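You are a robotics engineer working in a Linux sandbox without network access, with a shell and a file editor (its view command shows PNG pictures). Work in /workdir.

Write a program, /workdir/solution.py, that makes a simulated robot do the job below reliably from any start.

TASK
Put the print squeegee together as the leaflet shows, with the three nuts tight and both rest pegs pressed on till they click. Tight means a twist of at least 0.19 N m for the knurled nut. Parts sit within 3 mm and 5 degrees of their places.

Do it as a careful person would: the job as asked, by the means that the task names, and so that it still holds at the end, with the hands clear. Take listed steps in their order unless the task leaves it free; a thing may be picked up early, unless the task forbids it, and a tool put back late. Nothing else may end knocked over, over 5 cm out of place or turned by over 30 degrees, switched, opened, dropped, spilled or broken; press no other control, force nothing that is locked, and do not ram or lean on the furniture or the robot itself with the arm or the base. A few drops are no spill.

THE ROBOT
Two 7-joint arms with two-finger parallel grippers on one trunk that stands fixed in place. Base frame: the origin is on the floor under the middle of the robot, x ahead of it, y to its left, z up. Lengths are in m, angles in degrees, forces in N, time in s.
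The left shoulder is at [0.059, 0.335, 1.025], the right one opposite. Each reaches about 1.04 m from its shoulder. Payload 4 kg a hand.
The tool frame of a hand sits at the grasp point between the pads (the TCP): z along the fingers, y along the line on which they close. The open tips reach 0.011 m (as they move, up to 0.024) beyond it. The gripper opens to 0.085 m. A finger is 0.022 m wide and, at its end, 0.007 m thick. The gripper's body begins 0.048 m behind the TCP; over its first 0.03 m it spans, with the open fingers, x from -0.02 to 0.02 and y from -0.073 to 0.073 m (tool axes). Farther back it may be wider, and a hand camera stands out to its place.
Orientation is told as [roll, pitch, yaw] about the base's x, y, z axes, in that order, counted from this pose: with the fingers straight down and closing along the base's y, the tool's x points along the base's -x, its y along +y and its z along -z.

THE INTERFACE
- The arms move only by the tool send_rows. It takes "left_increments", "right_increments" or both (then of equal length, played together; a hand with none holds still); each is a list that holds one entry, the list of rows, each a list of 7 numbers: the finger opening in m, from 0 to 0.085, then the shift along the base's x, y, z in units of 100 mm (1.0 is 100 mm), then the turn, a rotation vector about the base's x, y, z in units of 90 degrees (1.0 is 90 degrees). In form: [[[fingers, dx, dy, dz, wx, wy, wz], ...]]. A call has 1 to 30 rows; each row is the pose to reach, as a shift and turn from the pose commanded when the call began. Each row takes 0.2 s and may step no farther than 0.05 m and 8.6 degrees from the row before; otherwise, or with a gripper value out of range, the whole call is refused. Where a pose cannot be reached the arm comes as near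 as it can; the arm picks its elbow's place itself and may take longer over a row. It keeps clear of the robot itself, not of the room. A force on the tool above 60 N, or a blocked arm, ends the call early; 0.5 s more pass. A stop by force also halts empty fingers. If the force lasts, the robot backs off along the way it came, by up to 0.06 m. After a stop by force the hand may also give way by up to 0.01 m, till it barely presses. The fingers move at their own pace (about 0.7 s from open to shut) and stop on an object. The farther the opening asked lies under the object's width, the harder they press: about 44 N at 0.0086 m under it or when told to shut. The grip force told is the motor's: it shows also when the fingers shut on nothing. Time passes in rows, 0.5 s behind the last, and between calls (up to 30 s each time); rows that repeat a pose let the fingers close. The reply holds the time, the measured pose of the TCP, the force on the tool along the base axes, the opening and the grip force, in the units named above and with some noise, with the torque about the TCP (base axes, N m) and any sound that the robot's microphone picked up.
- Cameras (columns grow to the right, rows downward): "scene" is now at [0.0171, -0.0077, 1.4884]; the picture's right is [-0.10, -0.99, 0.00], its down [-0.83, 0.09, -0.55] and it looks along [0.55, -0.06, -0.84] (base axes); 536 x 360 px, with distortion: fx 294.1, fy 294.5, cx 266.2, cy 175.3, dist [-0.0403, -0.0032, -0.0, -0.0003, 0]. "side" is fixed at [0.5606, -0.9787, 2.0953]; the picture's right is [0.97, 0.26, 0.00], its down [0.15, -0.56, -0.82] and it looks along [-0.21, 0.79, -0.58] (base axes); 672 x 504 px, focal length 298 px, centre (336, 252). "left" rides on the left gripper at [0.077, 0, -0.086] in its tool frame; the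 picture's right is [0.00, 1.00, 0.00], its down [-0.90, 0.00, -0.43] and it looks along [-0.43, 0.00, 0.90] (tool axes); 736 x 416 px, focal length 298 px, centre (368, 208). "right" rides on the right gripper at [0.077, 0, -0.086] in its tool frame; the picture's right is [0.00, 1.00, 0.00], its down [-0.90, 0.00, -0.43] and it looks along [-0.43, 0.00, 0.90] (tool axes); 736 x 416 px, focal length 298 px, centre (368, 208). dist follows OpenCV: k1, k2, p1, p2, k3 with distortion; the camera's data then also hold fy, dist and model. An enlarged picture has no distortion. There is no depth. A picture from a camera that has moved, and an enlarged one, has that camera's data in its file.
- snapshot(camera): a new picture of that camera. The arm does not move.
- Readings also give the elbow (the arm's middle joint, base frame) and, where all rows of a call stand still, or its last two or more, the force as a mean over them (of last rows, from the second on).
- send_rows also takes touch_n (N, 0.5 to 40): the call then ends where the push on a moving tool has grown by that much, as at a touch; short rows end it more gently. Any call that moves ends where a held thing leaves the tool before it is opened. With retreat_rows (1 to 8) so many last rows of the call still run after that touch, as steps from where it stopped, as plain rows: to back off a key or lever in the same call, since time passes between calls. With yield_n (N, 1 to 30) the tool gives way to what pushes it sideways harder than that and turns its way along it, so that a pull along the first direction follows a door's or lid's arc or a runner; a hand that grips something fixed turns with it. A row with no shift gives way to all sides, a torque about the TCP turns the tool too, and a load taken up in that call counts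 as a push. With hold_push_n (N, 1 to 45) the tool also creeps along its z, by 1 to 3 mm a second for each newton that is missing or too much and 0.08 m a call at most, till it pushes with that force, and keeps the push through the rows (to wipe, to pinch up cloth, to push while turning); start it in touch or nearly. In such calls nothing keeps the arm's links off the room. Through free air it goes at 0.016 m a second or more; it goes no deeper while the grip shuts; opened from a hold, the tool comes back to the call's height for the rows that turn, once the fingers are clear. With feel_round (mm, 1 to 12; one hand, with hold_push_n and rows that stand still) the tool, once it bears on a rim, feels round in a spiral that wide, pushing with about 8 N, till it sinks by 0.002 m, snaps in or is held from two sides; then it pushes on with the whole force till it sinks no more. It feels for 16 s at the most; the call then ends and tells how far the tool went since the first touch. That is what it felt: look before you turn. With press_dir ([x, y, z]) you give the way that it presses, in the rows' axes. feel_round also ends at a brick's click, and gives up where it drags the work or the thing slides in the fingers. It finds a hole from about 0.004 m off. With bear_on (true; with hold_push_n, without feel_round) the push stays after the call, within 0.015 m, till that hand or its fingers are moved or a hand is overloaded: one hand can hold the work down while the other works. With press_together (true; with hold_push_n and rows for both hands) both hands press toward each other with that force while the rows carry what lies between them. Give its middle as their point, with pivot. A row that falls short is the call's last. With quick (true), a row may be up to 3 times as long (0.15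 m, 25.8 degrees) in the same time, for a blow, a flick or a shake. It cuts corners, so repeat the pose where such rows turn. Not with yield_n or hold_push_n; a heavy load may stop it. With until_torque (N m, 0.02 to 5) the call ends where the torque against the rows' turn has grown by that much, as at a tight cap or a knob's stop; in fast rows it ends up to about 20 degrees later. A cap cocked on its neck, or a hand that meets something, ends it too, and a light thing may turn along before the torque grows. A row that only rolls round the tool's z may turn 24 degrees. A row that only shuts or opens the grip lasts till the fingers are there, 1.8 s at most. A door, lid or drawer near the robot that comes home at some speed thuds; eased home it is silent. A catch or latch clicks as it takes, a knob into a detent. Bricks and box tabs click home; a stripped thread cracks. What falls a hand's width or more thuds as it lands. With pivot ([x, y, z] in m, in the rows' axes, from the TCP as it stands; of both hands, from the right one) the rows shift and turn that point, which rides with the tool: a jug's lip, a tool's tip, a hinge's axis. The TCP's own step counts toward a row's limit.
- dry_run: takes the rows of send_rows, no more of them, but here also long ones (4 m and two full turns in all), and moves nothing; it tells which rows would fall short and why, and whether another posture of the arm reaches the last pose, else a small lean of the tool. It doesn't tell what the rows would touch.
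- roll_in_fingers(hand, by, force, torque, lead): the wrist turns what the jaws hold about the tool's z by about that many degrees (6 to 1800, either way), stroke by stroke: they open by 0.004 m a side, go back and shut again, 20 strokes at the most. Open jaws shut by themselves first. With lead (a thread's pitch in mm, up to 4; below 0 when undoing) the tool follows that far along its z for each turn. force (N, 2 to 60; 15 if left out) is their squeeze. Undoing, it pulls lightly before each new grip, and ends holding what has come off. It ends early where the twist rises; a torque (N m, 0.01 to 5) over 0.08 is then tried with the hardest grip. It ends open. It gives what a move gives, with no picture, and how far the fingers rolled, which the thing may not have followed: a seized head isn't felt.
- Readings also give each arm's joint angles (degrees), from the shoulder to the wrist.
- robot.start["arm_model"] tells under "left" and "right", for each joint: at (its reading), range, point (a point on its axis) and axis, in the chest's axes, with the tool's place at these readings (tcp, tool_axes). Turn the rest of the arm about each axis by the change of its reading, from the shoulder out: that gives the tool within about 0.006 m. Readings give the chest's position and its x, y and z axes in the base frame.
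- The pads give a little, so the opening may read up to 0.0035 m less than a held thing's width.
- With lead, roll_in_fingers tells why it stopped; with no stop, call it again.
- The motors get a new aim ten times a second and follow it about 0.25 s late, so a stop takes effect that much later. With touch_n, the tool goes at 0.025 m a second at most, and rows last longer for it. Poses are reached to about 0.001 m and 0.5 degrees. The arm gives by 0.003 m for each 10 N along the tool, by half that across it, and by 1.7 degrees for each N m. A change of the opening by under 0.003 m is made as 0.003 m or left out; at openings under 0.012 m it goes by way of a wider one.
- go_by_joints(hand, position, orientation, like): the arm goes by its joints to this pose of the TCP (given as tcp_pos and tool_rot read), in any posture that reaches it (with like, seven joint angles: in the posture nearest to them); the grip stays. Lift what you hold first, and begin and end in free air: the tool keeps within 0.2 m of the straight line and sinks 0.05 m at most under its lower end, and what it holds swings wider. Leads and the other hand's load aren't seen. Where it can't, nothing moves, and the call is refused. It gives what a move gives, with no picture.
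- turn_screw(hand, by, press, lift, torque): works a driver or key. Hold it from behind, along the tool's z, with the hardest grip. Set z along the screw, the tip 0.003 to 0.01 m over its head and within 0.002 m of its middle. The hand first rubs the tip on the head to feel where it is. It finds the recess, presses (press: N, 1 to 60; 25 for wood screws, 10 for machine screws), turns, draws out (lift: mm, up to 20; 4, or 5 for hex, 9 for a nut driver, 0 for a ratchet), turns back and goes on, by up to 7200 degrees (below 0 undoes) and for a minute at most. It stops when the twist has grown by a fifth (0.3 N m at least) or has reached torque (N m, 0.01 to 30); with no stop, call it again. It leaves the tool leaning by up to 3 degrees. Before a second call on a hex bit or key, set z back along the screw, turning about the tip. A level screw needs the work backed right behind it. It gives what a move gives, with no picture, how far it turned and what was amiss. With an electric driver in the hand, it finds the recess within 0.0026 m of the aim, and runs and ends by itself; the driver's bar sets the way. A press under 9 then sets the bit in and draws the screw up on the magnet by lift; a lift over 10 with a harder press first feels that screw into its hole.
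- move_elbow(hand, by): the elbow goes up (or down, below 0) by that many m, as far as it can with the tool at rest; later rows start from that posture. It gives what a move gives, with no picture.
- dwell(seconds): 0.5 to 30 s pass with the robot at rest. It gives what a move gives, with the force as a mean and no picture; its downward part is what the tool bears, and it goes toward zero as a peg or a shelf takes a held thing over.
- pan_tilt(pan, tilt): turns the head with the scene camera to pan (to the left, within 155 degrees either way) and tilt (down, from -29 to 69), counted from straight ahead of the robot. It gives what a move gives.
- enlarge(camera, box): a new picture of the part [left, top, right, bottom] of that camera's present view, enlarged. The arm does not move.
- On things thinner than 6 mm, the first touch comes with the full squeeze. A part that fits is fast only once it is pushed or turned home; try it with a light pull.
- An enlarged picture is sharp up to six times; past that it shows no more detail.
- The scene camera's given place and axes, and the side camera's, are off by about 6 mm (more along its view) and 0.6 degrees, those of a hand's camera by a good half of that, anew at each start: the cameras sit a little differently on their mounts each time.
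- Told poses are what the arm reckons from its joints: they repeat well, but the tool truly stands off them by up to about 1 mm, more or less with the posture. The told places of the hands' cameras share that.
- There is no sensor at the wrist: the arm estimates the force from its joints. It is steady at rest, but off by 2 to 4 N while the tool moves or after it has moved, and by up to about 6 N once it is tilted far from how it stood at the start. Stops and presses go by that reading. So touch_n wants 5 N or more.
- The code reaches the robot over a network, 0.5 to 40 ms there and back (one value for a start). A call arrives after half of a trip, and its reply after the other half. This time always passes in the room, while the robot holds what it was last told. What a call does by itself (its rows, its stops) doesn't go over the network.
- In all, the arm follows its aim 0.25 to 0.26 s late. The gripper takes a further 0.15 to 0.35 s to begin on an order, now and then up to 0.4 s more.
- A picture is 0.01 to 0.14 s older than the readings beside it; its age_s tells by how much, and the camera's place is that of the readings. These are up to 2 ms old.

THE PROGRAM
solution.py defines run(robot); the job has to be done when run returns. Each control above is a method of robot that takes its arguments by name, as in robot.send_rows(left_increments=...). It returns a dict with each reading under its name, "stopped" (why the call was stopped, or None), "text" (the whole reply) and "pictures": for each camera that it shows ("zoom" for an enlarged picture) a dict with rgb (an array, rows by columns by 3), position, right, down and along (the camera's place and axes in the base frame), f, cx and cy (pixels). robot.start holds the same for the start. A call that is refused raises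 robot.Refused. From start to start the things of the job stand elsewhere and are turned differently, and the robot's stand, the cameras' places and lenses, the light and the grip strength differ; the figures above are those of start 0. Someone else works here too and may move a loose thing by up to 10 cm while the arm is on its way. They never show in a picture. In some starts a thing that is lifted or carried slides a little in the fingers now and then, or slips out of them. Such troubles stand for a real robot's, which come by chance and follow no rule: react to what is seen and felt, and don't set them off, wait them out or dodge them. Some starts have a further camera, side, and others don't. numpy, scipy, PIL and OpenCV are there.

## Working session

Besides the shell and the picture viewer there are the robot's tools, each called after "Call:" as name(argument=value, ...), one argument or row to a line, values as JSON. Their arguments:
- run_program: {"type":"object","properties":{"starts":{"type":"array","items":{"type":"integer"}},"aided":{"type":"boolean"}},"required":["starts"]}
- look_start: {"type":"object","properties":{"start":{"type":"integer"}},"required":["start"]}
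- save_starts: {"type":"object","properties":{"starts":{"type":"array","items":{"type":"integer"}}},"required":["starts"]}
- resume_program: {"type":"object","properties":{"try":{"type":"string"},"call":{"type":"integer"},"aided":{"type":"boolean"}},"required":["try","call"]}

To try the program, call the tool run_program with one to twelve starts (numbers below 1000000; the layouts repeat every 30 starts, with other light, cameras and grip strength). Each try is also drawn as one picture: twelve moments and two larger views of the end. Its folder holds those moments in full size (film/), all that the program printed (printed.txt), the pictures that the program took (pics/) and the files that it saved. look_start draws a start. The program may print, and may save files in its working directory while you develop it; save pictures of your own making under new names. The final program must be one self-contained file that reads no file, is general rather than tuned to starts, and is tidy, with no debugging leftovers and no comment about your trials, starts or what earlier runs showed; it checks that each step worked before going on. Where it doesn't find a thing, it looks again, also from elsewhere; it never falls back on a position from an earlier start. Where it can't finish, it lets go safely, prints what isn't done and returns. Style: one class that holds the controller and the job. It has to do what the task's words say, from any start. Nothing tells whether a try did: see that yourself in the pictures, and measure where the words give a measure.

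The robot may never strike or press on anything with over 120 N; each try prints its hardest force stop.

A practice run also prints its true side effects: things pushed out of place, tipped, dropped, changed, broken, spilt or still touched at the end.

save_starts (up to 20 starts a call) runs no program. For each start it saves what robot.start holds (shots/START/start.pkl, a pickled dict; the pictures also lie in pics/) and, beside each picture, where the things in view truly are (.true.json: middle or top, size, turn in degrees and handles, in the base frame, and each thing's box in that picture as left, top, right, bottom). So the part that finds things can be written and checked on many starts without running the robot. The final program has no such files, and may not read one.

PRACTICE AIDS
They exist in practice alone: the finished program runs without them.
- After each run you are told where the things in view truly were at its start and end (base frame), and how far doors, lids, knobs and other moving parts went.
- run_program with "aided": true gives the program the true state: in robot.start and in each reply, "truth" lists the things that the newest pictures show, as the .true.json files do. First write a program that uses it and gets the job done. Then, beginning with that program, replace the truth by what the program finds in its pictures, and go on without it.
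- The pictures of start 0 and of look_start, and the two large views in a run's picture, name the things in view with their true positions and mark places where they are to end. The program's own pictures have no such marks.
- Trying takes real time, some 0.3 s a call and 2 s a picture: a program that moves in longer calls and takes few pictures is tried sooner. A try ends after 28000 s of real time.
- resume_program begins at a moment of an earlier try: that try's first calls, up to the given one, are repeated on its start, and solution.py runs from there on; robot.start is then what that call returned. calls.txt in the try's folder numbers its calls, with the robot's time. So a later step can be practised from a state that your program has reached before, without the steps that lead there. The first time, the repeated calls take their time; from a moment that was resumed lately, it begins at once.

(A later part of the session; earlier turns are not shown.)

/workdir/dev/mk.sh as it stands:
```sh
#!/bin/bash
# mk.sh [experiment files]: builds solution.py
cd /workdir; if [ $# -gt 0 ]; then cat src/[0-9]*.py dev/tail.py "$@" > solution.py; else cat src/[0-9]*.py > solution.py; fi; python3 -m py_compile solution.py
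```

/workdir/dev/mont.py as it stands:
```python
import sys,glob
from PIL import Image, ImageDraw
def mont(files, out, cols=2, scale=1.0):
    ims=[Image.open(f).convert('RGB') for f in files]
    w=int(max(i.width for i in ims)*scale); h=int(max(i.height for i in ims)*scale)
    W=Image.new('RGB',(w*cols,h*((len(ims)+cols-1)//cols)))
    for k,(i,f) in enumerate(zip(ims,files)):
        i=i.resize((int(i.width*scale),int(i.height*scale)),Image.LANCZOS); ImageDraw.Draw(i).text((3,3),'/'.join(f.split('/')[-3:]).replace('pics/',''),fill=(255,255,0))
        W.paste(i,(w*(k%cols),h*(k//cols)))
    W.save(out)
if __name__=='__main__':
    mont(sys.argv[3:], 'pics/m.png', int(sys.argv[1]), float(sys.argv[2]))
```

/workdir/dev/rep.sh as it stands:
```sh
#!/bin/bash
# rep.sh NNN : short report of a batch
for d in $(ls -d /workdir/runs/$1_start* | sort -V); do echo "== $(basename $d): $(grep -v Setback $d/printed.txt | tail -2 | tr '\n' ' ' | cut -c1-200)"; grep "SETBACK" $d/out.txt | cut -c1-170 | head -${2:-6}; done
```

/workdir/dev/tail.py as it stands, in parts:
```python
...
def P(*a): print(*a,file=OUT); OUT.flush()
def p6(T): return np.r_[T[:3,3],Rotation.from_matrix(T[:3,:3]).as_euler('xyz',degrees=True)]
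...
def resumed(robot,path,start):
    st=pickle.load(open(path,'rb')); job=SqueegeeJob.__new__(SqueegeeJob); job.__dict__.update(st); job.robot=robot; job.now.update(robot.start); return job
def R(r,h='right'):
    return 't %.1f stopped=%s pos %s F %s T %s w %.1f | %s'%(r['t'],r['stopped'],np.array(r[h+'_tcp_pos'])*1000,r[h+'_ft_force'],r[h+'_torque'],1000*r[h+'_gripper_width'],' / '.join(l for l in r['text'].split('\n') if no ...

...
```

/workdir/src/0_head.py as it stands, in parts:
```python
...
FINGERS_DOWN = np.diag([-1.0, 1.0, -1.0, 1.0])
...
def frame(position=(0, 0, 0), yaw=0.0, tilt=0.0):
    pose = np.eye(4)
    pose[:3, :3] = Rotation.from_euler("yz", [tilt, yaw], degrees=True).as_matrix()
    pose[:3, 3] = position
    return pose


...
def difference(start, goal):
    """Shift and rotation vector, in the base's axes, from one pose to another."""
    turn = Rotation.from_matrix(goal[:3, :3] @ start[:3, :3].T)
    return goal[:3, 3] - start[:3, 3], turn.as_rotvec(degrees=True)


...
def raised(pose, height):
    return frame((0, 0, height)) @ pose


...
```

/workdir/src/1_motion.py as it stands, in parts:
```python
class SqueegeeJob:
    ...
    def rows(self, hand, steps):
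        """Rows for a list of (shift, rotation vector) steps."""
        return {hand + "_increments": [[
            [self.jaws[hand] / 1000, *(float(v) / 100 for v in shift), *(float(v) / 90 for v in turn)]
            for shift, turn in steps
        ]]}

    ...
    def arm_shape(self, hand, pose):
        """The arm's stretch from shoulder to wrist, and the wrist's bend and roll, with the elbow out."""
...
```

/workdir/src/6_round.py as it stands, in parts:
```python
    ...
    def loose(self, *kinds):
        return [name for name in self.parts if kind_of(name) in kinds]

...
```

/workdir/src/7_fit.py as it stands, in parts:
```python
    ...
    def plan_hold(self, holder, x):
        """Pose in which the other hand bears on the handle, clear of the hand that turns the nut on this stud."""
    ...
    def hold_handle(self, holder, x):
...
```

Call:
run_program(
  starts=[4,15,6,11,13,3],
)

```text
start 4: the program ran to its end; ended at 614 s after 375 calls; force stops 0; side effects: none; picture: runs/022_start4/film.png
truly, at the start (base frame, m): squeegee handle middle [0.667, 0.006, 0.757], turned 134.0 degrees; squeegee rubber middle [0.613, -0.069, 0.756], turned -40.0 degrees; clamp bar middle [0.77, 0.093, 0.755], turned -48.0 degrees; knurled nut middle [0.617, -0.186, 0.747], turned -50.0 degrees; knurled nut middle [0.758, -0.17, 0.747], turned 14.0 degrees; knurled nut middle [0.505, -0.063, 0.747], turned 12.0 degrees; rest peg middle [0.557, 0.23, 0.749], turned -173.0 degrees; rest peg middle [0.722, 0.05, 0.749], turned -156.0 degrees; batten rest middle [0.613, -0.069, 0.746], turned -40.0 degrees; motor plug middle [0.795, -0.317, 0.746], turned 45.0 degrees; motor plug middle [0.839, -0.273, 0.746], turned 45.0 degrees
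truly, at the end (base frame, m): squeegee handle middle [0.597, 0.066, 0.757], turned 134.0 degrees; squeegee rubber middle [0.62, 0.088, 0.752], turned 134.0 degrees; clamp bar middle [0.612, 0.081, 0.76], turned -46.0 degrees; knurled nut middle [0.617, -0.186, 0.747], turned -50.0 degrees; knurled nut middle [0.758, -0.17, 0.747], turned 14.0 degrees; knurled nut middle [0.674, 0.015, 0.775], turned 144.0 degrees; rest peg middle [0.557, 0.23, 0.749], turned -173.0 degrees; rest peg middle [0.467, 0.059, 0.752], turned 60.0 degrees
Setback: the right arm does not reach its aim
Setback: the right arm does not reach its aim
Setback: the right arm does not reach its aim
Setback: the right arm does not reach its aim
Setback: the right arm does not reach its aim
Setback: the right arm does not reach its aim
Setback: the right arm does not reach its aim
Setback: the right arm does not reach its aim
Not done: nut at -90 mm, nut at +0 mm, nut at +90 mm, peg at -45 mm, peg at +45 mm

start 15: the program ran to its end; ended at 1212 s after 468 calls; force stops 0; side effects: none; picture: runs/022_start15/film.png
truly, at the start (base frame, m): squeegee handle middle [0.664, 0.014, 0.757], turned -35.0 degrees; squeegee rubber middle [0.573, -0.092, 0.756], turned -45.0 degrees; clamp bar middle [0.738, 0.083, 0.755], turned -49.0 degrees; knurled nut middle [0.791, -0.151, 0.747], turned -139.0 degrees; knurled nut middle [0.736, -0.29, 0.747], turned -47.0 degrees; knurled nut middle [0.761, -0.22, 0.747], turned -167.0 degrees; rest peg middle [0.498, 0.058, 0.749], turned -18.0 degrees; rest peg middle [0.398, 0.059, 0.749], turned 19.0 degrees; batten rest middle [0.738, 0.083, 0.746], turned -49.0 degrees; batten rest middle [0.573, -0.092, 0.746], turned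 -45.0 degrees; leaflet middle [0.899, 0.201, 0.873], turned -46.0 degrees; motor plug middle [0.76, -0.352, 0.746], turned 45.0 degrees
truly, at the end (base frame, m): squeegee handle middle [0.651, -0.019, 0.757], turned -46.0 degrees; squeegee rubber middle [0.627, -0.042, 0.752], turned -46.0 degrees; clamp bar middle [0.635, -0.033, 0.76], turned -46.0 degrees; knurled nut middle [0.573, 0.031, 0.771], turned -114.0 degrees; knurled nut middle [0.635, -0.034, 0.771], turned 161.0 degrees; knurled nut middle [0.698, -0.098, 0.771], turned 131.0 degrees; rest peg middle [0.694, -0.039, 0.776], turned -117.0 degrees; rest peg middle [0.631, 0.025, 0.776], turned 91.0 degrees
Setback: the peg 1 is not where it was seen
The squeegee is put together.

start 6: the program ran to its end; ended at 1309 s after 523 calls; force stops 0; side effects: none; picture: runs/022_start6/film.png
truly, at the start (base frame, m): squeegee handle middle [0.631, -0.084, 0.757], turned -46.0 degrees; squeegee rubber middle [0.523, -0.202, 0.756], turned -54.0 degrees; clamp bar middle [0.692, -0.022, 0.755], turned -36.0 degrees; knurled nut middle [0.528, 0.053, 0.747], turned -170.0 degrees; knurled nut middle [0.821, -0.185, 0.747], turned 56.0 degrees; knurled nut middle [0.78, -0.251, 0.747], turned 3.0 degrees; rest peg middle [0.5, -0.058, 0.749], turned -21.0 degrees; rest peg middle [0.438, 0.095, 0.749], turned -33.0 degrees; batten rest middle [0.523, -0.202, 0.746], turned -54.0 degrees; batten rest middle [0.692, -0.022, 0.746], turned -36.0 degrees; motor plug middle [0.689, -0.423, 0.746], turned 45.0 degrees; motor plug middle [0.733, -0.379, 0.746], turned 45.0 degrees; motor plug middle [0.737, -0.426, 0.746], turned 45.0 degrees; motor plug middle [0.777, -0.335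, 0.746], turned 45.0 degrees; leaflet middle [0.853, 0.096, 0.873], turned -42.0 degrees
truly, at the end (base frame, m): squeegee handle middle [0.637, -0.082, 0.757], turned -46.0 degrees; squeegee rubber middle [0.614, -0.104, 0.752], turned -46.0 degrees; clamp bar middle [0.622, -0.096, 0.76], turned -46.0 degrees; knurled nut middle [0.56, -0.031, 0.771], turned 127.0 degrees; knurled nut middle [0.684, -0.161, 0.771], turned 157.0 degrees; knurled nut middle [0.622, -0.096, 0.771], turned -28.0 degrees; rest peg middle [0.618, -0.037, 0.776], turned -47.0 degrees; rest peg middle [0.68, -0.103, 0.776], turned 149.0 degrees
Setback: the right arm was stopped on its way: stopped in row 6 (right hand): the held thing left the tool; the commanded pose is now the measured one
Setback: the peg 2 slipped out of the fingers
Setback: the nut 2 sits askew in the fingers
Setback: the right arm was stopped on its way: stopped in row 7 (right hand): the held thing left the tool; the commanded pose is now the measured one
Setback: the nut 2 slipped out of the fingers
Setback: the nut 1 slipped out of the fingers
Setback: the fingers missed the nut 1
The squeegee is put together.

start 11: the program ran to its end; ended at 843 s after 417 calls; force stops 0; side effects: none; picture: runs/022_start11/film.png
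truly, at the start (base frame, m): squeegee handle middle [0.614, 0.057, 0.757], turned -42.0 degrees; squeegee rubber middle [0.537, -0.061, 0.756], turned -45.0 degrees; clamp bar middle [0.717, 0.11, 0.755], turned -51.0 degrees; knurled nut middle [0.705, -0.097, 0.747], turned -104.0 degrees; knurled nut middle [0.683, -0.234, 0.747], turned -69.0 degrees; knurled nut middle [0.659, -0.173, 0.747], turned 94.0 degrees; rest peg middle [0.478, -0.09, 0.749], turned 68.0 degrees; rest peg middle [0.515, 0.053, 0.749], turned 22.0 degrees; batten rest middle [0.537, -0.061, 0.746], turned -45.0 degrees; motor plug middle [0.725, -0.317, 0.746], turned 45.0 degrees; batten rest middle [0.717, 0.11, 0.746], turned -51.0 degrees
truly, at the end (base frame, m): squeegee handle middle [0.616, 0.059, 0.757], turned -42.0 degrees; squeegee rubber middle [0.595, 0.035, 0.752], turned -43.0 degrees; clamp bar middle [0.603, 0.043, 0.76], turned -43.0 degrees; knurled nut middle [0.536, 0.104, 0.771], turned -94.0 degrees; knurled nut middle [0.683, -0.234, 0.747], turned -69.0 degrees; knurled nut middle [0.602, 0.043, 0.775], turned -30.0 degrees; rest peg middle [0.478, -0.09, 0.749], turned 68.0 degrees; rest peg middle [0.41, 0.083, 0.752], turned 62.0 degrees
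Setback: the nut 2 is not where it was seen
Setback: the right arm does not reach its aim
Setback: the right arm does not reach its aim
Setback: the right arm does not reach its aim
Setback: the right arm does not reach its aim
Setback: the right arm does not reach its aim
Setback: the right arm does not reach its aim
Setback: the right arm does not reach its aim
Not done: nut at +0 mm, nut at +90 mm, peg at -45 mm, peg at +45 mm

start 13: the program ran to its end; ended at 1199 s after 463 calls; force stops 0; side effects: none; picture: runs/022_start13/film.png
truly, at the start (base frame, m): squeegee handle middle [0.614, -0.082, 0.757], turned -47.0 degrees; squeegee rubber middle [0.462, -0.135, 0.756], turned -45.0 degrees; clamp bar middle [0.648, 0.019, 0.755], turned -45.0 degrees; knurled nut middle [0.607, -0.24, 0.747], turned -127.0 degrees; knurled nut middle [0.696, -0.318, 0.747], turned -86.0 degrees; knurled nut middle [0.737, -0.194, 0.747], turned 26.0 degrees; rest peg middle [0.461, -0.039, 0.749], turned 70.0 degrees; rest peg middle [0.491, 0.104, 0.749], turned -86.0 degrees; batten rest middle [0.462, -0.135, 0.746], turned -45.0 degrees; batten rest middle [0.648, 0.019, 0.746], turned -45.0 degrees; leaflet middle [0.786, 0.119, 0.873], turned -52.0 degrees; motor plug middle [0.689, -0.423, 0.746], turned 45.0 degrees; motor plug middle [0.733, -0.379, 0.746], turned 45.0 degrees; motor plug middle [0.737, -0.426, 0.746], turned 45.0 degrees; motor plug middle [0.777, -0.335, 0.746], turned 45.0 degrees; motor plug middle [0.78, -0.383, 0.746], turned 45.0 degrees
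truly, at the end (base frame, m): squeegee handle middle [0.619, -0.082, 0.757], turned -47.0 degrees; squeegee rubber middle [0.596, -0.104, 0.752], turned -47.0 degrees; clamp bar middle [0.604, -0.097, 0.76], turned -47.0 degrees; knurled nut middle [0.542, -0.031, 0.771], turned -136.0 degrees; knurled nut middle [0.604, -0.097, 0.771], turned 148.0 degrees; knurled nut middle [0.665, -0.163, 0.771], turned -26.0 degrees; rest peg middle [0.601, -0.038, 0.776], turned 23.0 degrees; rest peg middle [0.662, -0.104, 0.776], turned 171.0 degrees
Setback: the peg 2 is not where it was seen
Setback: the right arm does not reach its aim
solution.py:1208: UserWarning: Gimbal lock detected. Setting third angle to zero since it is not possible to uniquely determine all angles.
  self.note("inspect", name, match, view, found, self.parts[name])
The squeegee is put together.

start 3: the program ran to its end; ended at 1198 s after 466 calls; force stops 0; side effects: none; picture: runs/022_start3/film.png
truly, at the start (base frame, m): squeegee handle middle [0.553, 0.036, 0.757], turned 143.0 degrees; squeegee rubber middle [0.529, -0.105, 0.756], turned -47.0 degrees; clamp bar middle [0.655, 0.079, 0.755], turned -48.0 degrees; knurled nut middle [0.696, -0.169, 0.747], turned 144.0 degrees; knurled nut middle [0.639, -0.243, 0.747], turned -154.0 degrees; knurled nut middle [0.709, -0.116, 0.747], turned -102.0 degrees; rest peg middle [0.303, 0.019, 0.749], turned 115.0 degrees; rest peg middle [0.453, 0.209, 0.749], turned 158.0 degrees; batten rest middle [0.529, -0.105, 0.746], turned -47.0 degrees; leaflet middle [0.761, 0.209, 0.873], turned -38.0 degrees; batten rest middle [0.655, 0.079, 0.746], turned -48.0 degrees; motor plug middle [0.689, -0.352, 0.746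], turned 45.0 degrees; motor plug middle [0.733, -0.308, 0.746], turned 45.0 degrees; motor plug middle [0.737, -0.356, 0.746], turned 45.0 degrees; motor plug middle [0.777, -0.265, 0.746], turned 45.0 degrees; motor plug middle [0.78, -0.312, 0.746], turned 45.0 degrees
truly, at the end (base frame, m): 
Setback: the nut 3 sits askew in the fingers
Setback: the nut 3 has shifted in the fingers
Setback: the right arm does not reach its aim
Setback: the right arm does not reach its aim
Setback: the right arm was stopped on its way: stopped in row 7 (right hand): the held thing left the tool; the commanded pose is now the measured one
Setback: the nut 1 slipped out of the fingers
Setback: no hand can take the nut 1 where it lies
Setback: the nut 1 has shifted in the fingers
Setback: no hand can take the nut 1 where it lies
Setback: no hand can take the nut 1 where it lies
Setback: no hand can take the nut 1 where it lies
Setback: the nut 1 has shifted in the fingers
Not done: nut at +90 mm, peg at -45 mm, peg at +45 mm
```

```bash
cd /workdir; dev/rep.sh 022 3; grep -v "guess\|fits" runs/022_start11/out.txt | grep -B9 -m1 "SETBACK the right arm does not" | cut -c1-260;  grep -v "guess\|fits" runs/022_start4/out.txt | grep -B6 -m1 "SETBACK the right arm does not" | cut -c1-260
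```

```text
== 022_start3: Not done: nut at +90 mm, peg at -45 mm, peg at +45 mm 
 229.1 SETBACK the nut 3 sits askew in the fingers ['fit_part', 'fit_nut', 'start_nut', 'bring_over']
 279.1 SETBACK the nut 3 has shifted in the fingers ['fit_part', 'fit_nut', 'start_nut', 'bring_over', 'measure_hold']
 652.2 SETBACK the right arm does not reach its aim ['fit_part', 'fit_nut', 'hold_handle', 'settle']
== 022_start4: Not done: nut at -90 mm, nut at +0 mm, nut at +90 mm, peg at -45 mm, peg at +45 mm 
 299.6 SETBACK the right arm does not reach its aim ['fit_part', 'fit_nut', 'hold_handle', 'settle']
 343.4 SETBACK the right arm does not reach its aim ['fit_part', 'fit_nut', 'hold_handle', 'settle']
 384.7 SETBACK the right arm does not reach its aim ['fit_part', 'fit_nut', 'hold_handle', 'settle']
== 022_start6: The squeegee is put together. 
 130.9 SETBACK the right arm was stopped on its way: stopped in row 6 (right hand): the held thing left the tool; the commanded pose is now the measured one ['fit_part', 
 132.2 SETBACK the peg 2 slipped out of the fingers ['again', 'let_go']
 239.2 SETBACK the nut 2 sits askew in the fingers ['fit_part', 'fit_nut', 'start_nut', 'bring_over']
== 022_start11: Not done: nut at +0 mm, nut at +90 mm, peg at -45 mm, peg at +45 mm 
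 496.1 SETBACK the nut 2 is not where it was seen ['fit_part', 'fit_nut', 'start_nut', 'take_upright', 'inspect_round']
 585.9 SETBACK the right arm does not reach its aim ['fit_part', 'fit_nut', 'hold_handle', 'settle']
 625.2 SETBACK the right arm does not reach its aim ['fit_part', 'fit_nut', 'hold_handle', 'settle']
== 022_start13:   self.note("inspect", name, match, view, found, self.parts[name]) The squeegee is put together. 
 125.0 SETBACK the peg 2 is not where it was seen ['fit_part', 'shift', 'inspect_round']
 221.4 SETBACK the right arm does not reach its aim ['fit_part', 'fit_plate', 'lay_plate', 'pick', 'settle']
== 022_start15: The squeegee is put together. 
1110.9 SETBACK the peg 1 is not where it was seen ['fit_part', 'fit_peg', 'push_peg', 'take_upright', 'shift', 'inspect_round']
 531.9 v34_inspect_handle.jpg match 1.00 change [ 0.03  0.16 -0.   -0.    0.   -0.  ] at [601.98  44.75 739.69  -0.    -0.01 -43.51]
 534.2 v35_hold_nut2.jpg match 0.94 change [ 1.2  -1.24  0.5   0.05  0.17 30.1 ] at [ 600.2    45.64  780.36   -0.55    0.07 -134.8 ]
 536.1 aim [ 0.24  0.14  0.04 -0.28 -0.28 -0.2 ] hold [ 0.38 -1.61 26.75] [623.32  75.65 103.94] [41.1, 56.7, 29.1, 66.0, -26.8, 64.0, -56.6]
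 538.5    touch 7.46 5.5 [-0.2, 0.0, 0.6] []
 540.5    touch 7.46 0.0 [-0.1, -0.1, 0.9] []
 540.5 on stud -0.54 [-0.1, -0.1, 0.9]
 563.4 roll 360 {} t 563.4 stopped=None pos [602.2  42.9 795.4] F [2.2, 1.8, -0.1] T [-0.25, 0.43, -0.08] w 36.3 | fingers rolled: 360.0 / strokes: 3 [18.0, 57.2, -22.0, 65.3, 21.3, 61.4, 93.8] 
 571.8 v36_inspect_handle.jpg match 0.95 change [-0.05 -0.34 -0.03 -0.   -0.02 -0.02] at [601.71  44.54 739.66  -0.    -0.03 -43.53]
 573.1 v37_inspect_nut.jpg match 0.98 change [-0.03  0.08  5.12 -0.   -0.    0.  ] at [601.73  44.62 768.78  -0.    -0.03 -43.53]
 585.9 SETBACK the right arm does not reach its aim ['fit_part', 'fit_nut', 'hold_handle', 'settle']
 253.0    touch 6.66 6.6 [0.3, -0.8, -0.6] []
 255.1    touch 6.66 0.0 [0.2, -0.7, 0.0] []
 255.1 on stud -1.34 [0.2, -0.7, 0.0]
 277.6 roll 360 {} t 277.6 stopped=None pos [674.3  14.8 795.6] F [0.3, 0.8, 0.0] T [-0.13, 0.03, -0.11] w 37.7 | fingers rolled: 360.0 / strokes: 3 [25.2, 67.4, -6.5, 38.1, 6.2, 74.8, 90.4] 
 286.0 v25_inspect_handle.jpg match 0.95 change [-0.04 -0.08  0.25 -0.   -0.03  0.4 ] at [612.65  81.67 739.93  -0.1    0.11 134.08]
 287.3 v26_inspect_nut.jpg match 0.96 change [-0.02  0.08  4.93 -0.   -0.   -0.  ] at [675.15  16.95 769.03  -0.1    0.11 134.08]
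 299.6 SETBACK the right arm does not reach its aim ['fit_part', 'fit_nut', 'hold_handle', 'settle']
```

```bash
cd /workdir; awk '$2>570 && $2<590' runs/022_start11/calls.txt | tr '\n' ';'; ls runs/022_start11/step*; python3 dev/mont.py 3 0.9 $(ls runs/022_start11/film/* | head -12 | tail -3); ls runs/022_start11/film
```

```text
259 570.8 s send_rows;260 571.8 s dwell;261 571.8 s enlarge;262 573.1 s dwell;263 573.1 s enlarge;264 574.6 s send_rows;265 575.5 s send_rows;266 577.6 s send_rows;267 581.6 s send_rows;268 582.3 s send_rows;269 583.0 s send_rows;270 583.7 s send_rows;271 584.4 s send_rows;272 585.1 s send_rows;273 585.9 s send_rows;274 587.1 s send_rows;275 589.9 s send_rows;runs/022_start11/step0.pkl
runs/022_start11/step1.pkl
runs/022_start11/step2.pkl
runs/022_start11/step3.pkl
00_0s.png
01_24s.png
02_55s.png
03_93s.png
04_120s.png
05_152s.png
06_192s.png
07_239s.png
08_366s.png
09_569s.png
10_708s.png
11_843s.png
```

```bash
cd /workdir; cat > dev/e10.py <<'E'
def run(robot):
    job=resumed(robot,'/workdir/runs/022_start11/step3.pkl',0)
    job.parts['handle']=frame((601.71,44.54,739.66),-43.53); job.fitted.add(('nut',0.)); job.jaws['left']=35
    for n in job.loose('nut'): del job.parts[n]
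    pose=job.plan_hold('right',0.)
    P('worker',p6(job.pose('left')@FINGERS_DOWN),job.now['left_joint angles'],job.now['left_elbow'])
    P('goal',p6(pose@FINGERS_DOWN),np.array(job.arm_shape('right',pose)))
    ask=job.ask
    def loud(c,**a):
        r=ask(c,**a)
        if c=='send_rows': P(R(r), r['right_tool_rot'], r['right_joint angles'], np.array(job.arm_shape('right',job.pose('right'))))
        return r
    job.ask=loud
    P(robot.dry_run(**job.rows('right',[difference(job.pose('right'),raised(pose,18))]))['text'])
    try:
        job.hold_handle('right',0.)
    except Exception:
        P(robot.dry_run(**job.rows('right',[difference(job.pose('right'),raised(pose,18))]))['text'])
        robot.snapshot(camera='scene')
E
dev/mk.sh dev/e10.py
```

```text
(no output)
```

Call:
resume_program(
  try="022_start11",
  call=266,
)

```text
start 11: the program ran to its end; ended at 586 s after 10 calls; force stops 0; side effects: none; picture: runs/023_start11/film.png
truly, at the start (base frame, m): squeegee handle middle [0.614, 0.057, 0.757], turned -42.0 degrees; squeegee rubber middle [0.537, -0.061, 0.756], turned -45.0 degrees; clamp bar middle [0.717, 0.11, 0.755], turned -51.0 degrees; knurled nut middle [0.705, -0.097, 0.747], turned -104.0 degrees; knurled nut middle [0.683, -0.234, 0.747], turned -69.0 degrees; knurled nut middle [0.659, -0.173, 0.747], turned 94.0 degrees; rest peg middle [0.478, -0.09, 0.749], turned 68.0 degrees; rest peg middle [0.515, 0.053, 0.749], turned 22.0 degrees; batten rest middle [0.537, -0.061, 0.746], turned -45.0 degrees; motor plug middle [0.725, -0.317, 0.746], turned 45.0 degrees; batten rest middle [0.717, 0.11, 0.746], turned -51.0 degrees
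truly, at the end (base frame, m): squeegee handle middle [0.616, 0.059, 0.757], turned -42.0 degrees; squeegee rubber middle [0.595, 0.035, 0.752], turned -43.0 degrees; clamp bar middle [0.603, 0.043, 0.76], turned -43.0 degrees; knurled nut middle [0.536, 0.104, 0.771], turned -94.0 degrees; knurled nut middle [0.683, -0.234, 0.747], turned -69.0 degrees; knurled nut middle [0.602, 0.043, 0.775], turned -30.0 degrees; rest peg middle [0.478, -0.09, 0.749], turned 68.0 degrees; rest peg middle [0.41, 0.083, 0.752], turned 62.0 degrees; batten rest middle [0.537, -0.061, 0.746], turned -46.0 degrees; batten rest middle [0.716, 0.109, 0.746], turned -52.0 degrees; leaflet middle [0.886, 0.202, 0.873], turned -50.0 degrees; motor plug middle [0.812, -0.229, 0.746], turned 45.0 degrees; motor plug middle [0.768, -0.273, 0.746], turned 45.0 degrees; motor plug middle [0.725, -0.317, 0.746], turned 45.0 degrees; motor plug middle [0.816, -0.277, 0.746], turned 45.0 degrees; motor plug middle [0.772, -0.32, 0.746], turned 45.0 degrees
```

```bash
cd /workdir; cat runs/023_start11/out.txt | cut -c1-420; ls runs/023_start11/pics
```

```text
worker [ 602.6   44.9  797.5    0.1    0.1 -135.1] [36.0, 55.1, 17.8, 66.9, -16.7, 60.2, -62.0] [0.343, 0.1309, 1.264]
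goal [540.92 152.16 789.45   0.   -38.   -45.  ] [712.44  99.71  61.18]
right hand would fall short: row 1 (row 1: the arm would meet the other arm; short by 0.292 m and 19.0 degrees; another posture of the arm reaches the last pose)
t 581.8 stopped=None pos [ 364.2  -57.8 1036.8] F [-2.8, -0.8, -1.8] T [-0.07, -0.33, -0.04] w 0.0 |  [-0.5, -28.7, -50.8] [41.9, 23.4, -28.2, 89.0, 35.1, 87.6, 52.5] [530.12 110.91  30.2 ]
t 582.5 stopped=None pos [ 364.   -58.3 1037.2] F [-2.7, -0.8, -1.4] T [-0.05, -0.3, -0.05] w 0.0 |  [-0.3, -28.7, -50.9] [41.8, 23.2, -28.2, 89.2, 35.1, 87.4, 52.5] [529.25 110.85  30.04]
t 583.1 stopped=None pos [ 364.   -58.3 1037.3] F [-2.7, -0.7, -1.4] T [-0.06, -0.29, -0.06] w 0.0 |  [-0.3, -28.7, -50.9] [41.8, 23.2, -28.2, 89.2, 35.1, 87.4, 52.5] [529.3  110.86  30.05]
t 583.9 stopped=None pos [ 364.   -58.3 1037.2] F [-2.7, -0.6, -1.4] T [-0.07, -0.29, -0.06] w 0.0 |  [-0.3, -28.7, -50.9] [41.8, 23.2, -28.2, 89.2, 35.1, 87.4, 52.5] [529.25 110.85  30.04]
t 584.6 stopped=None pos [ 364.   -58.3 1037.2] F [-2.6, -0.7, -1.4] T [-0.07, -0.29, -0.07] w 0.0 |  [-0.3, -28.7, -50.9] [41.8, 23.2, -28.2, 89.2, 35.1, 87.4, 52.5] [529.25 110.85  30.04]
t 585.3 stopped=None pos [ 364.   -58.3 1037.2] F [-2.6, -0.7, -1.4] T [-0.06, -0.29, -0.06] w 0.0 |  [-0.3, -28.7, -50.9] [41.8, 23.2, -28.2, 89.2, 35.1, 87.4, 52.5] [529.25 110.85  30.04]
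t 586.0 stopped=None pos [ 364.   -58.3 1037.2] F [-2.6, -0.7, -1.4] T [-0.06, -0.29, -0.06] w 0.0 |  [-0.3, -28.7, -50.9] [41.8, 23.2, -28.2, 89.2, 35.1, 87.4, 52.5] [529.25 110.85  30.04]
right hand would fall short: row 1 (row 1: the arm would meet the other arm; short by 0.358 m and 11.0 degrees; another posture of the arm reaches the last pose)
316_scene.json
316_scene.png
```

```bash
cd /workdir; grep -v "guess\|fits\|touch\|leaflet 0\|^ *[0-9.]* *\[\| roll " runs/022_start3/out.txt | awk '$1>200' | cut -c1-215 | sed 's/survey {.*} {/survey/; s/.leaflet.*.rest of bar.: [^]]*\]//' | grep -v "inspect_handle\| aim " | head -70
```

```text
 202.1 set down -0.95
 212.9 v19_inspect_nut3.jpg match 0.98 change [  1.08   1.92   1.     0.12   0.05 -65.18] at [419.19   1.44 739.82   0.    -0.    -0.  ]
 218.4 gripped nut 3 25.0 30.7
 229.1 v22_hold_nut3.jpg match 0.87 change [ 0.62 -3.34 -0.37 -0.01 -0.62 89.9 ] at [ 638.26    2.86  779.63    0.29   -0.92 -135.  ]
 229.1 SETBACK the nut 3 sits askew in the fingers ['fit_part', 'fit_nut', 'start_nut', 'bring_over']
 240.4 set down -0.74
 254.8 survey, 'nut 1': [640.0, -24
 260.3 v24_inspect_nut3.jpg match 0.98 change [ 1.    3.66  0.16  0.   -0.    0.  ] at [418.61   4.03 739.93   0.    -0.     0.  ]
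 268.7 gripped nut 3 25.0 30.7
 279.1 v27_hold_nut3.jpg match 0.13 change [-0.99  0.08  0.59 -0.01 -0.13 90.2 ] at [ 638.29   -0.58  780.32    0.09   -0.43 -135.  ]
 279.1 SETBACK the nut 3 has shifted in the fingers ['fit_part', 'fit_nut', 'start_nut', 'bring_over', 'measure_hold']
 292.9 set down 0.0
 308.4 survey, 'nut 1': [640.0, -24
 314.1 v29_inspect_nut3.jpg match 0.98 change [ 0.76  4.34  0.16  0.   -0.    0.  ] at [419.13   3.09 739.94   0.    -0.     0.  ]
 322.0 gripped nut 3 25.0 30.6
 332.6 v32_hold_nut3.jpg match 0.99 change [ 1.28 -3.22 -0.01  0.03 -0.66 89.9 ] at [ 638.29    4.19  779.94   -0.17   -0.56 -135.1 ]
 338.7 on stud -1.48 [1.9, 0.6, 0.1]
 370.9 v34_inspect_nut.jpg match 0.94 change [ 0.07 -0.03  3.47  0.    0.   -0.  ] at [637.06   1.48 767.53  -0.     0.03 143.35]
 385.5 hold at -0.14 [ 466.63   67.03 -109.49]
 543.8 v36_inspect_nut.jpg match 0.94 change [ 0.   -0.15 -0.6   0.   -0.   -0.  ] at [637.36   1.33 763.6   -0.     0.04 143.17]
 543.8 STEP ['nut', 0.0]
 554.1 v37_inspect_nut2.jpg match 0.98 change [-1.44 -2.2  -0.24 -0.    0.   -0.  ] at [ 694.99 -169.18  739.53   -0.      0.     -0.  ]
 554.1 shift nut 2 right 0.0 0.0 [420.    -0.   739.77]
 559.6 gripped nut 2 25.0 30.9
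 565.7 v38_hold_nut2.jpg match 0.96 change [  -0.12    0.29    0.08    0.04    0.05 -150.1 ] at [ 419.33    0.9   759.82   -0.46    0.15 -100.2 ]
 572.6 set down -0.36
 583.9 v39_inspect_nut2.jpg match 0.98 change [  1.63   1.     0.49  -0.24   0.08 -49.9 ] at [421.26   1.6  739.91   0.    -0.    -0.  ]
 589.6 gripped nut 2 24.2 30.5
 599.8 v42_hold_nut2.jpg match 0.99 change [ 1.44 -2.5  -0.04  0.04 -0.85 90.1 ] at [ 566.54   57.45  779.77    0.54   -0.65 -149.81]
 605.3 on stud -0.93 [1.0, 0.8, 0.4]
 637.5 v44_inspect_nut.jpg match 0.98 change [0.03 0.03 4.09 0.   0.   0.  ] at [565.73  54.72 767.89  -0.     0.   143.02]
 671.0 survey, 'nut 1': [640.0, -24
 678.8 v47_inspect_nut.jpg match 0.99 change [-0.02  0.03  4.16  0.   -0.    0.  ] at [565.7   54.87 768.01   0.     0.   143.06]
 714.8 survey, 'nut 1': [640.0, -24
 722.7 v50_inspect_nut.jpg match 0.97 change [-0.01  0.03  4.01  0.    0.    0.  ] at [565.28  54.56 767.97   0.    -0.   143.02]
 742.5 hold at -0.55 [573.15  94.04  38.78]
 899.1 v52_inspect_nut.jpg match 0.95 change [ 0.11 -0.01 -0.13  0.    0.    0.  ] at [566.08  55.09 763.83   0.    -0.04 142.94]
 899.1 STEP ['nut', 90.0]
 909.4 v53_inspect_nut1.jpg match 0.97 change [-1.59 -0.55 -0.31 -0.   -0.   -0.  ] at [ 637.94 -243.21  739.46   -0.     -0.     -0.  ]
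 909.4 shift nut 1 right 0.0 0.0 [420.    -0.   739.77]
 917.1 gripped nut 1 24.6 31.0
 920.3 SETBACK the right arm was stopped on its way: stopped in row 7 (right hand): the held thing left the tool; the commanded pose is now the measured one ['fit_part', 'fit_nut', 'start_nut', 'take_upright', 'shif
 921.6 SETBACK the nut 1 slipped out of the fingers ['again', 'let_go']
 934.1 survey, 'nut 1': [540.0, -20
 939.3 v55_inspect_nut1.jpg match 0.96 change [   0.99   -0.99   13.56 -180.     -0.    180.  ] at [ 541.23 -203.62  753.33 -180.     -0.    180.  ]
 939.3 SETBACK no hand can take the nut 1 where it lies ['fit_part', 'fit_nut', 'start_nut', 'take_upright', 'shift']
 979.9 survey, 'nut 1': [540.0, -20
 985.1 v57_inspect_nut1.jpg match 0.95 change [ 1.28 -0.83 -0.35 -0.   -0.    0.  ] at [ 541.53 -203.45  739.42   -0.     -0.      0.  ]
 985.1 shift nut 1 right 0.0 0.0 [420.    -0.   739.77]
 993.2 gripped nut 1 25.0 31.4
 998.6 v58_hold_nut1.jpg match 0.47 change [  0.65   1.16   1.03   0.03  -0.45 179.9 ] at [ 421.08    0.97  759.95    0.03   -0.25 -160.4 ]
 998.6 SETBACK the nut 1 has shifted in the fingers ['fit_part', 'fit_nut', 'start_nut', 'take_upright', 'shift', 'set_down', 'measure_hold']
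1010.1 set down 0.0
1026.7 survey, 'nut 1': [541.0, -20
1032.8 v60_inspect_nut1.jpg match 0.97 change [   0.97   -1.22   13.51 -180.     -0.    180.  ] at [ 541.85 -202.65  753.28 -180.     -0.    180.  ]
1032.8 SETBACK no hand can take the nut 1 where it lies ['fit_part', 'fit_nut', 'start_nut', 'take_upright', 'shift']
1074.4 survey, 'nut 1': [541.0, -20
1079.7 v62_inspect_nut1.jpg match 0.96 change [   0.89   -1.3    13.54 -180.     -0.    180.  ] at [ 541.76 -202.73  753.31 -180.     -0.    180.  ]
1079.7 SETBACK no hand can take the nut 1 where it lies ['fit_part', 'fit_nut', 'start_nut', 'take_upright', 'shift']
1121.2 survey, 'nut 1': [541.0, -20
1126.5 v64_inspect_nut1.jpg match 0.96 change [   0.85   -1.03   13.58 -180.     -0.    180.  ] at [ 541.73 -202.46  753.35 -180.     -0.    180.  ]
1126.5 SETBACK no hand can take the nut 1 where it lies ['fit_part', 'fit_nut', 'start_nut', 'take_upright', 'shift']
1164.8 survey, 'nut 1': [541.0, -20
1170.0 v66_inspect_nut1.jpg match 0.95 change [ 1.06 -0.92 -0.31 -0.    0.    0.  ] at [ 541.93 -202.35  739.46   -0.      0.      0.  ]
1170.0 shift nut 1 right 0.0 0.0 [420.    -0.   739.77]
1176.3 gripped nut 1 25.0 30.9
1181.8 v67_hold_nut1.jpg match 0.46 change [ -0.33  -0.46   0.28   0.    -0.34 179.8 ] at [ 420.62   -0.03  760.23   -0.1    -0.04 -160.2 ]
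1181.8 SETBACK the nut 1 has shifted in the fingers ['fit_part', 'fit_nut', 'start_nut', 'take_upright', 'shift', 'set_down', 'measure_hold']
1191.5 set down -0.2
```

View /workdir/runs/022_start3/film.png

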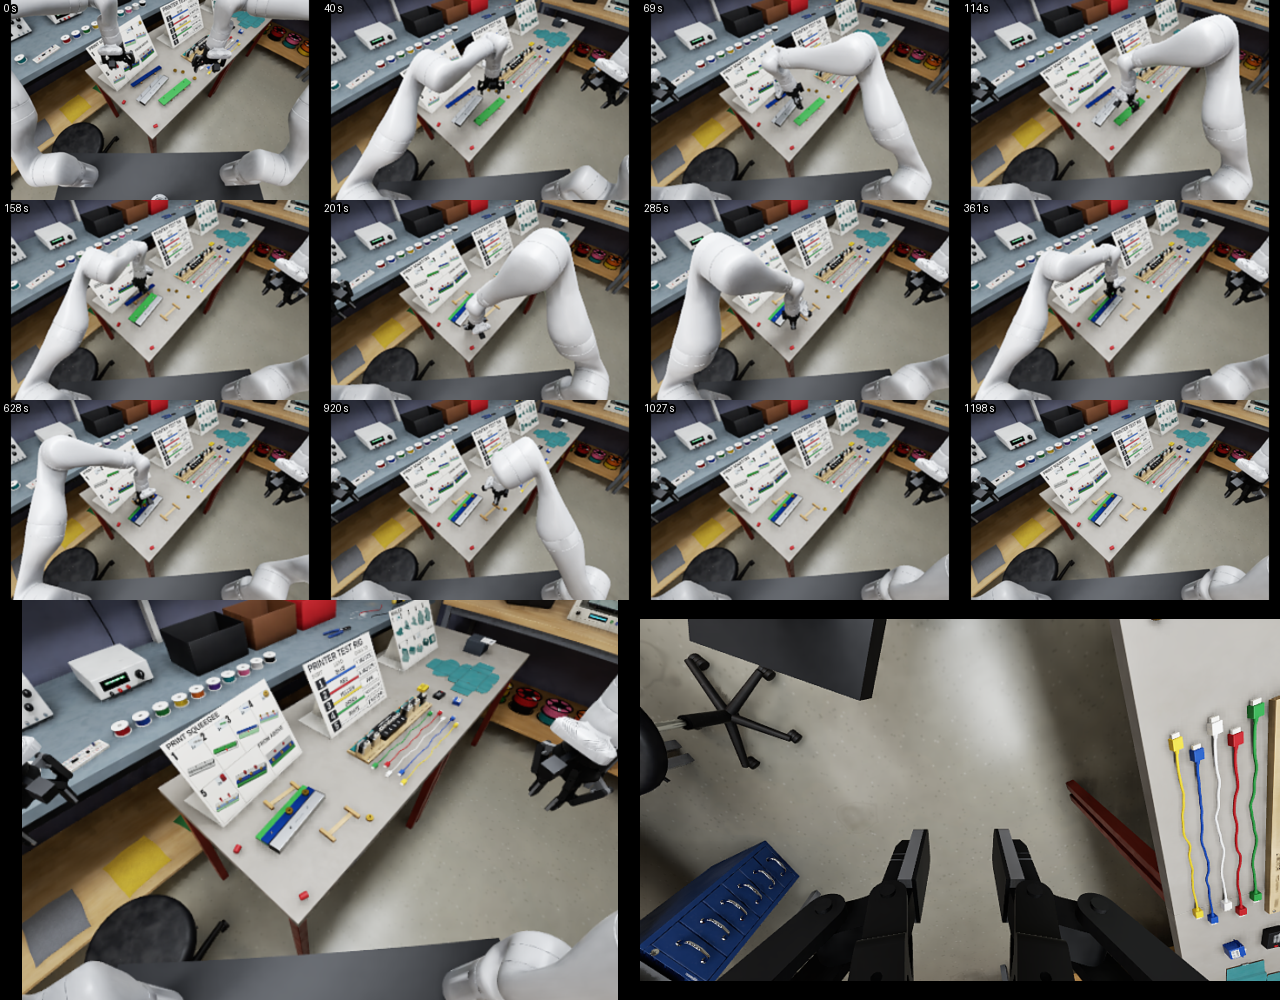

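```bash
cd /workdir; for d in runs/022_start* runs/020_start0; do echo $d; grep -o " aim .* hold \[[^]]*\]" $d/out.txt | sed 's/.*hold//' | tr '\n' ' '; echo; done; python3 dev/mont.py 3 0.6 runs/022_start3/v22*.jpg runs/022_start3/v27*.jpg runs/022_start3/v58*.jpg runs/022_start3/v55*.jpg runs/022_start3/v57*.jpg runs/022_start3/v19*.jpg
```

```text
runs/022_start11
 [ 0.9  -1.53 27.62]  [ 0.38 -1.61 26.75] 
runs/022_start13
 [ 0.7   1.25 28.06]  [-0.21  0.55 27.2 ]  [ 0.62  0.39 27.57]  [ 0.98 -1.02 31.08]  [-0.76 -0.24 31.65] 
runs/022_start15
 [ 1.43 -1.31 27.42]  [-0.43  0.1  28.  ]  [-0.84  0.05 27.26]  [-0.68 -1.03 31.5 ]  [-1.31 -0.01 31.41] 
runs/022_start3
 [ 2.6  -0.73 27.67]  [ 2.32 -1.18 27.23] 
runs/022_start4
 [ 1.98  0.06 27.66] 
runs/022_start6
 [ 2.12 -0.88 27.82]  [ 0.63 -0.32 27.68]  [ 0.88 -0.51 27.83]  [-0.43 -1.06 31.17]  [-1.08 -0.81 32.16] 
runs/020_start0
 [-1.23  1.34 27.19]  [ 0.48  0.24 27.8 ]  [-0.7   0.05 28.24]  [ 0.03  0.06 31.07] 
```

View /workdir/pics/m.png

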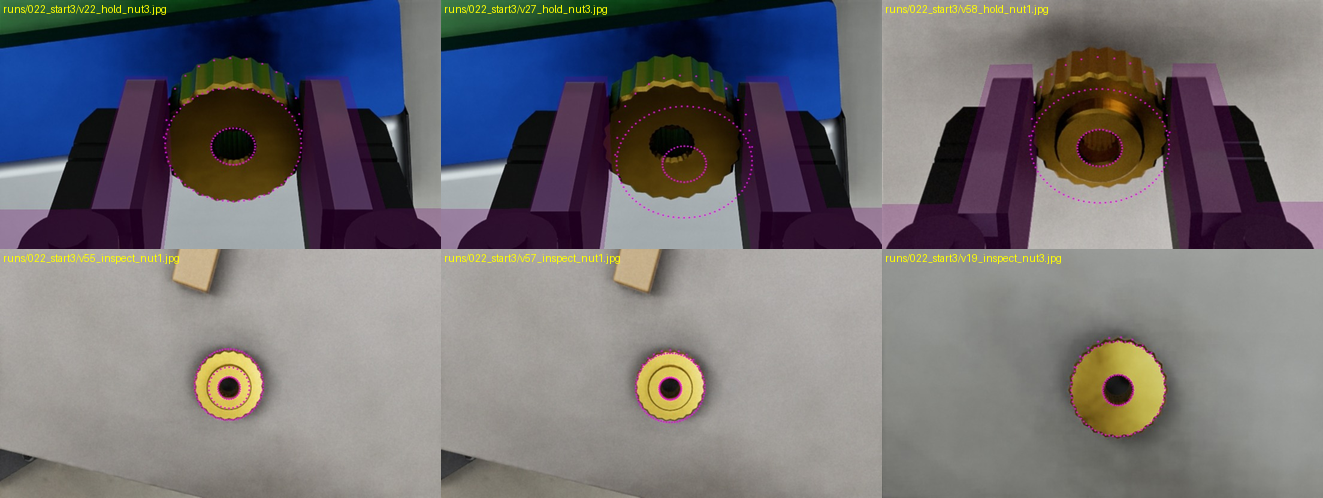

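```bash
cd /workdir; grep -v "guess\|fits\|touch\|leaflet 0\|^ *[0-9.]* *\[\| roll " runs/022_start6/out.txt | awk '$1>112 && $1<700' | cut -c1-175 | sed 's/survey {.*/survey/' | grep -v "inspect_handle\| aim \|set down\|in by\|seat" | head -52; grep -h -B3 "SETBACK the right arm does not" runs/022_start13/out.txt | cut -c1-200
```

```text
 114.4 v07_inspect_peg2.jpg match 1.00 change [ 0.11  3.44 -0.94 19.95  0.13  0.02] at [ 487.58  -53.45  748.37 -170.03   89.87  170.03]
 114.4 shift peg 2 right 90.13 0.13 [444.01  11.98 739.5 ]
 123.4 gripped peg 2 17.5 39.1
 130.9 SETBACK the right arm was stopped on its way: stopped in row 6 (right hand): the held thing left the tool; the commanded pose is now the measured one ['fit_part', 'shif
 132.2 SETBACK the peg 2 slipped out of the fingers ['again', 'let_go']
 147.2 v09_inspect_rubber.jpg match 1.00 change [-0. -0.  0.  0.  0.  0.] at [ 531.45 -195.18  760.66    0.03    0.04  -54.29]
 148.3 v10_inspect_bar.jpg match 0.95 change [ 0.  0.  0. -0.  0. -0.] at [691.76 -21.72 762.45  -0.02  -0.02 143.24]
 148.3 survey
 148.3 plan rubber right [ 15.   -11.    13.19   0.     0.   180.  ]
 155.6 v11_inspect_rubber.jpg match 1.00 change [-0.01 -0.12 -0.67 -0.09  0.15  0.88] at [ 531.35 -195.24  759.98   -0.06    0.19  -53.41]
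 160.6 gripped rubber 49.9 38.7
 162.9 v12_hold_rubber.jpg match 1.00 change [-0.05 -0.1  -2.58 -0.06 -1.7   0.16] at [ 530.33 -195.76  782.5    -0.12   -1.51  -53.25]
 169.1 v14_hold_rubber.jpg match 1.00 change [-0.09 -0.02  0.58 -0.07 -0.   -0.08] at [615.63 -96.96 784.8   -0.28   0.09 -45.32]
 179.2 v15_inspect_rubber.jpg match 0.92 change [ 0.2   0.18 -0.45 -0.01  0.28  0.09] at [615.66 -97.19 756.5   -0.01   0.28 -45.2 ]
 179.2 STEP bar
 179.2 plan bar left [-12.29   0.    19.27   0.     8.     0.  ]
 190.2 v16_inspect_bar.jpg match 1.00 change [-0.64 -2.06 -3.04  0.   -0.08  0.08] at [693.51 -20.45 759.41  -0.02  -0.1  143.32]
 197.5 gripped bar 28.1 38.7
 199.9 v17_hold_bar.jpg match 1.00 change [ 0.15 -2.2  -0.07 -0.    0.18  0.25] at [695.3  -18.   783.95  -0.02   0.07 143.57]
 206.8 v19_hold_bar.jpg match 0.83 change [-0.31 -0.06 -0.74 -0.01  2.19 -0.08] at [617.18 -96.86 783.78  -0.13   1.96 134.3 ]
 217.3 v20_inspect_bar.jpg match 0.97 change [ 0.73 -0.42  0.2   0.01  0.1   0.1 ] at [617.35 -95.69 764.64   0.01   0.1  134.03]
 217.3 STEP ['nut', -90.0]
 220.9 v21_inspect_nut2.jpg match 0.98 change [-0.68 -0.08 -0.16  0.    0.   -0.  ] at [529.15  54.58 739.33   0.     0.    -0.  ]
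 229.4 gripped nut 2 25.0 39.0
 239.2 v24_hold_nut2.jpg match 0.94 change [  2.02  -2.1    0.23   0.03  -0.65 105.1 ] at [ 557.46  -29.48  779.23    0.53   -0.85 -149.71]
 239.2 SETBACK the nut 2 sits askew in the fingers ['fit_part', 'fit_nut', 'start_nut', 'bring_over']
 266.2 survey
 272.0 v26_inspect_nut3.jpg match 0.97 change [-0.98 -1.01 -0.04  0.    0.   -0.  ] at [529.93  56.98 739.45   0.     0.    -0.  ]
 277.7 gripped nut 3 25.0 38.9
 287.5 v29_hold_nut3.jpg match 0.94 change [  1.69  -2.31   0.03   0.01  -0.78 105.2 ] at [ 556.62  -29.15  778.88    0.01   -0.78 -149.8 ]
 293.0 on stud -0.48 [1.6, -0.2, 0.5]
 325.1 v31_inspect_nut.jpg match 0.96 change [-0.18  0.05  4.77 -0.   -0.   -0.  ] at [554.76 -30.77 767.89   0.     0.01 -46.09]
 341.1 hold at 0.63 [666.95  65.48  72.54]
 497.0 v33_inspect_nut.jpg match 0.97 change [-0.12  0.09  0.34 -0.   -0.    0.  ] at [556.51 -29.69 763.52   0.     0.   -46.36]
 497.0 STEP ['nut', 0.0]
 507.6 v34_inspect_nut1.jpg match 0.94 change [-0.48  2.47  0.17  0.    0.   -0.  ] at [ 779.53 -249.82  739.65    0.      0.     -0.  ]
 507.6 shift nut 1 right 0.0 0.0 [444.    -0.   739.48]
 518.4 gripped nut 1 25.0 39.1
 525.3 v35_hold_nut1.jpg match 0.97 change [  0.74  -0.08  -0.23   0.04   0.25 -29.98] at [443.95   0.45 759.2    0.14   0.45  39.94]
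 541.6 v36_inspect_nut1.jpg match 0.97 change [ -0.27   1.14   0.16   0.29   0.04 -69.94] at [443.42   0.13 739.58  -0.    -0.     0.  ]
 547.7 gripped nut 1 24.6 38.3
 556.4 v39_hold_nut1.jpg match 0.93 change [ -0.35  -0.05  -0.16   0.01  -0.42 -89.8 ] at [616.65 -96.06 779.72  -0.09  -0.72 -29.7 ]
 562.1 on stud -1.27 [0.3, -1.0, 1.4]
 594.1 v41_inspect_nut.jpg match 0.98 change [ 0.06  0.01  4.08 -0.    0.   -0.  ] at [615.8  -95.77 767.5    0.     0.02 -45.81]
 606.4 hold at 0.15 [407.06  37.98 -98.81]
 212.6 STEP bar
 212.6 plan bar right [ 15.    -0.    17.97   0.     0.   180.  ]
 216.1 v19_inspect_bar.jpg match 0.98 change [ 0.43 -0.96  1.75 -0.05 -0.17  0.12] at [647.42  18.37 759.19  -0.05  -0.16 -44.64]
 221.4 SETBACK the right arm does not reach its aim ['fit_part', 'fit_plate', 'lay_plate', 'pick', 'settle']
```

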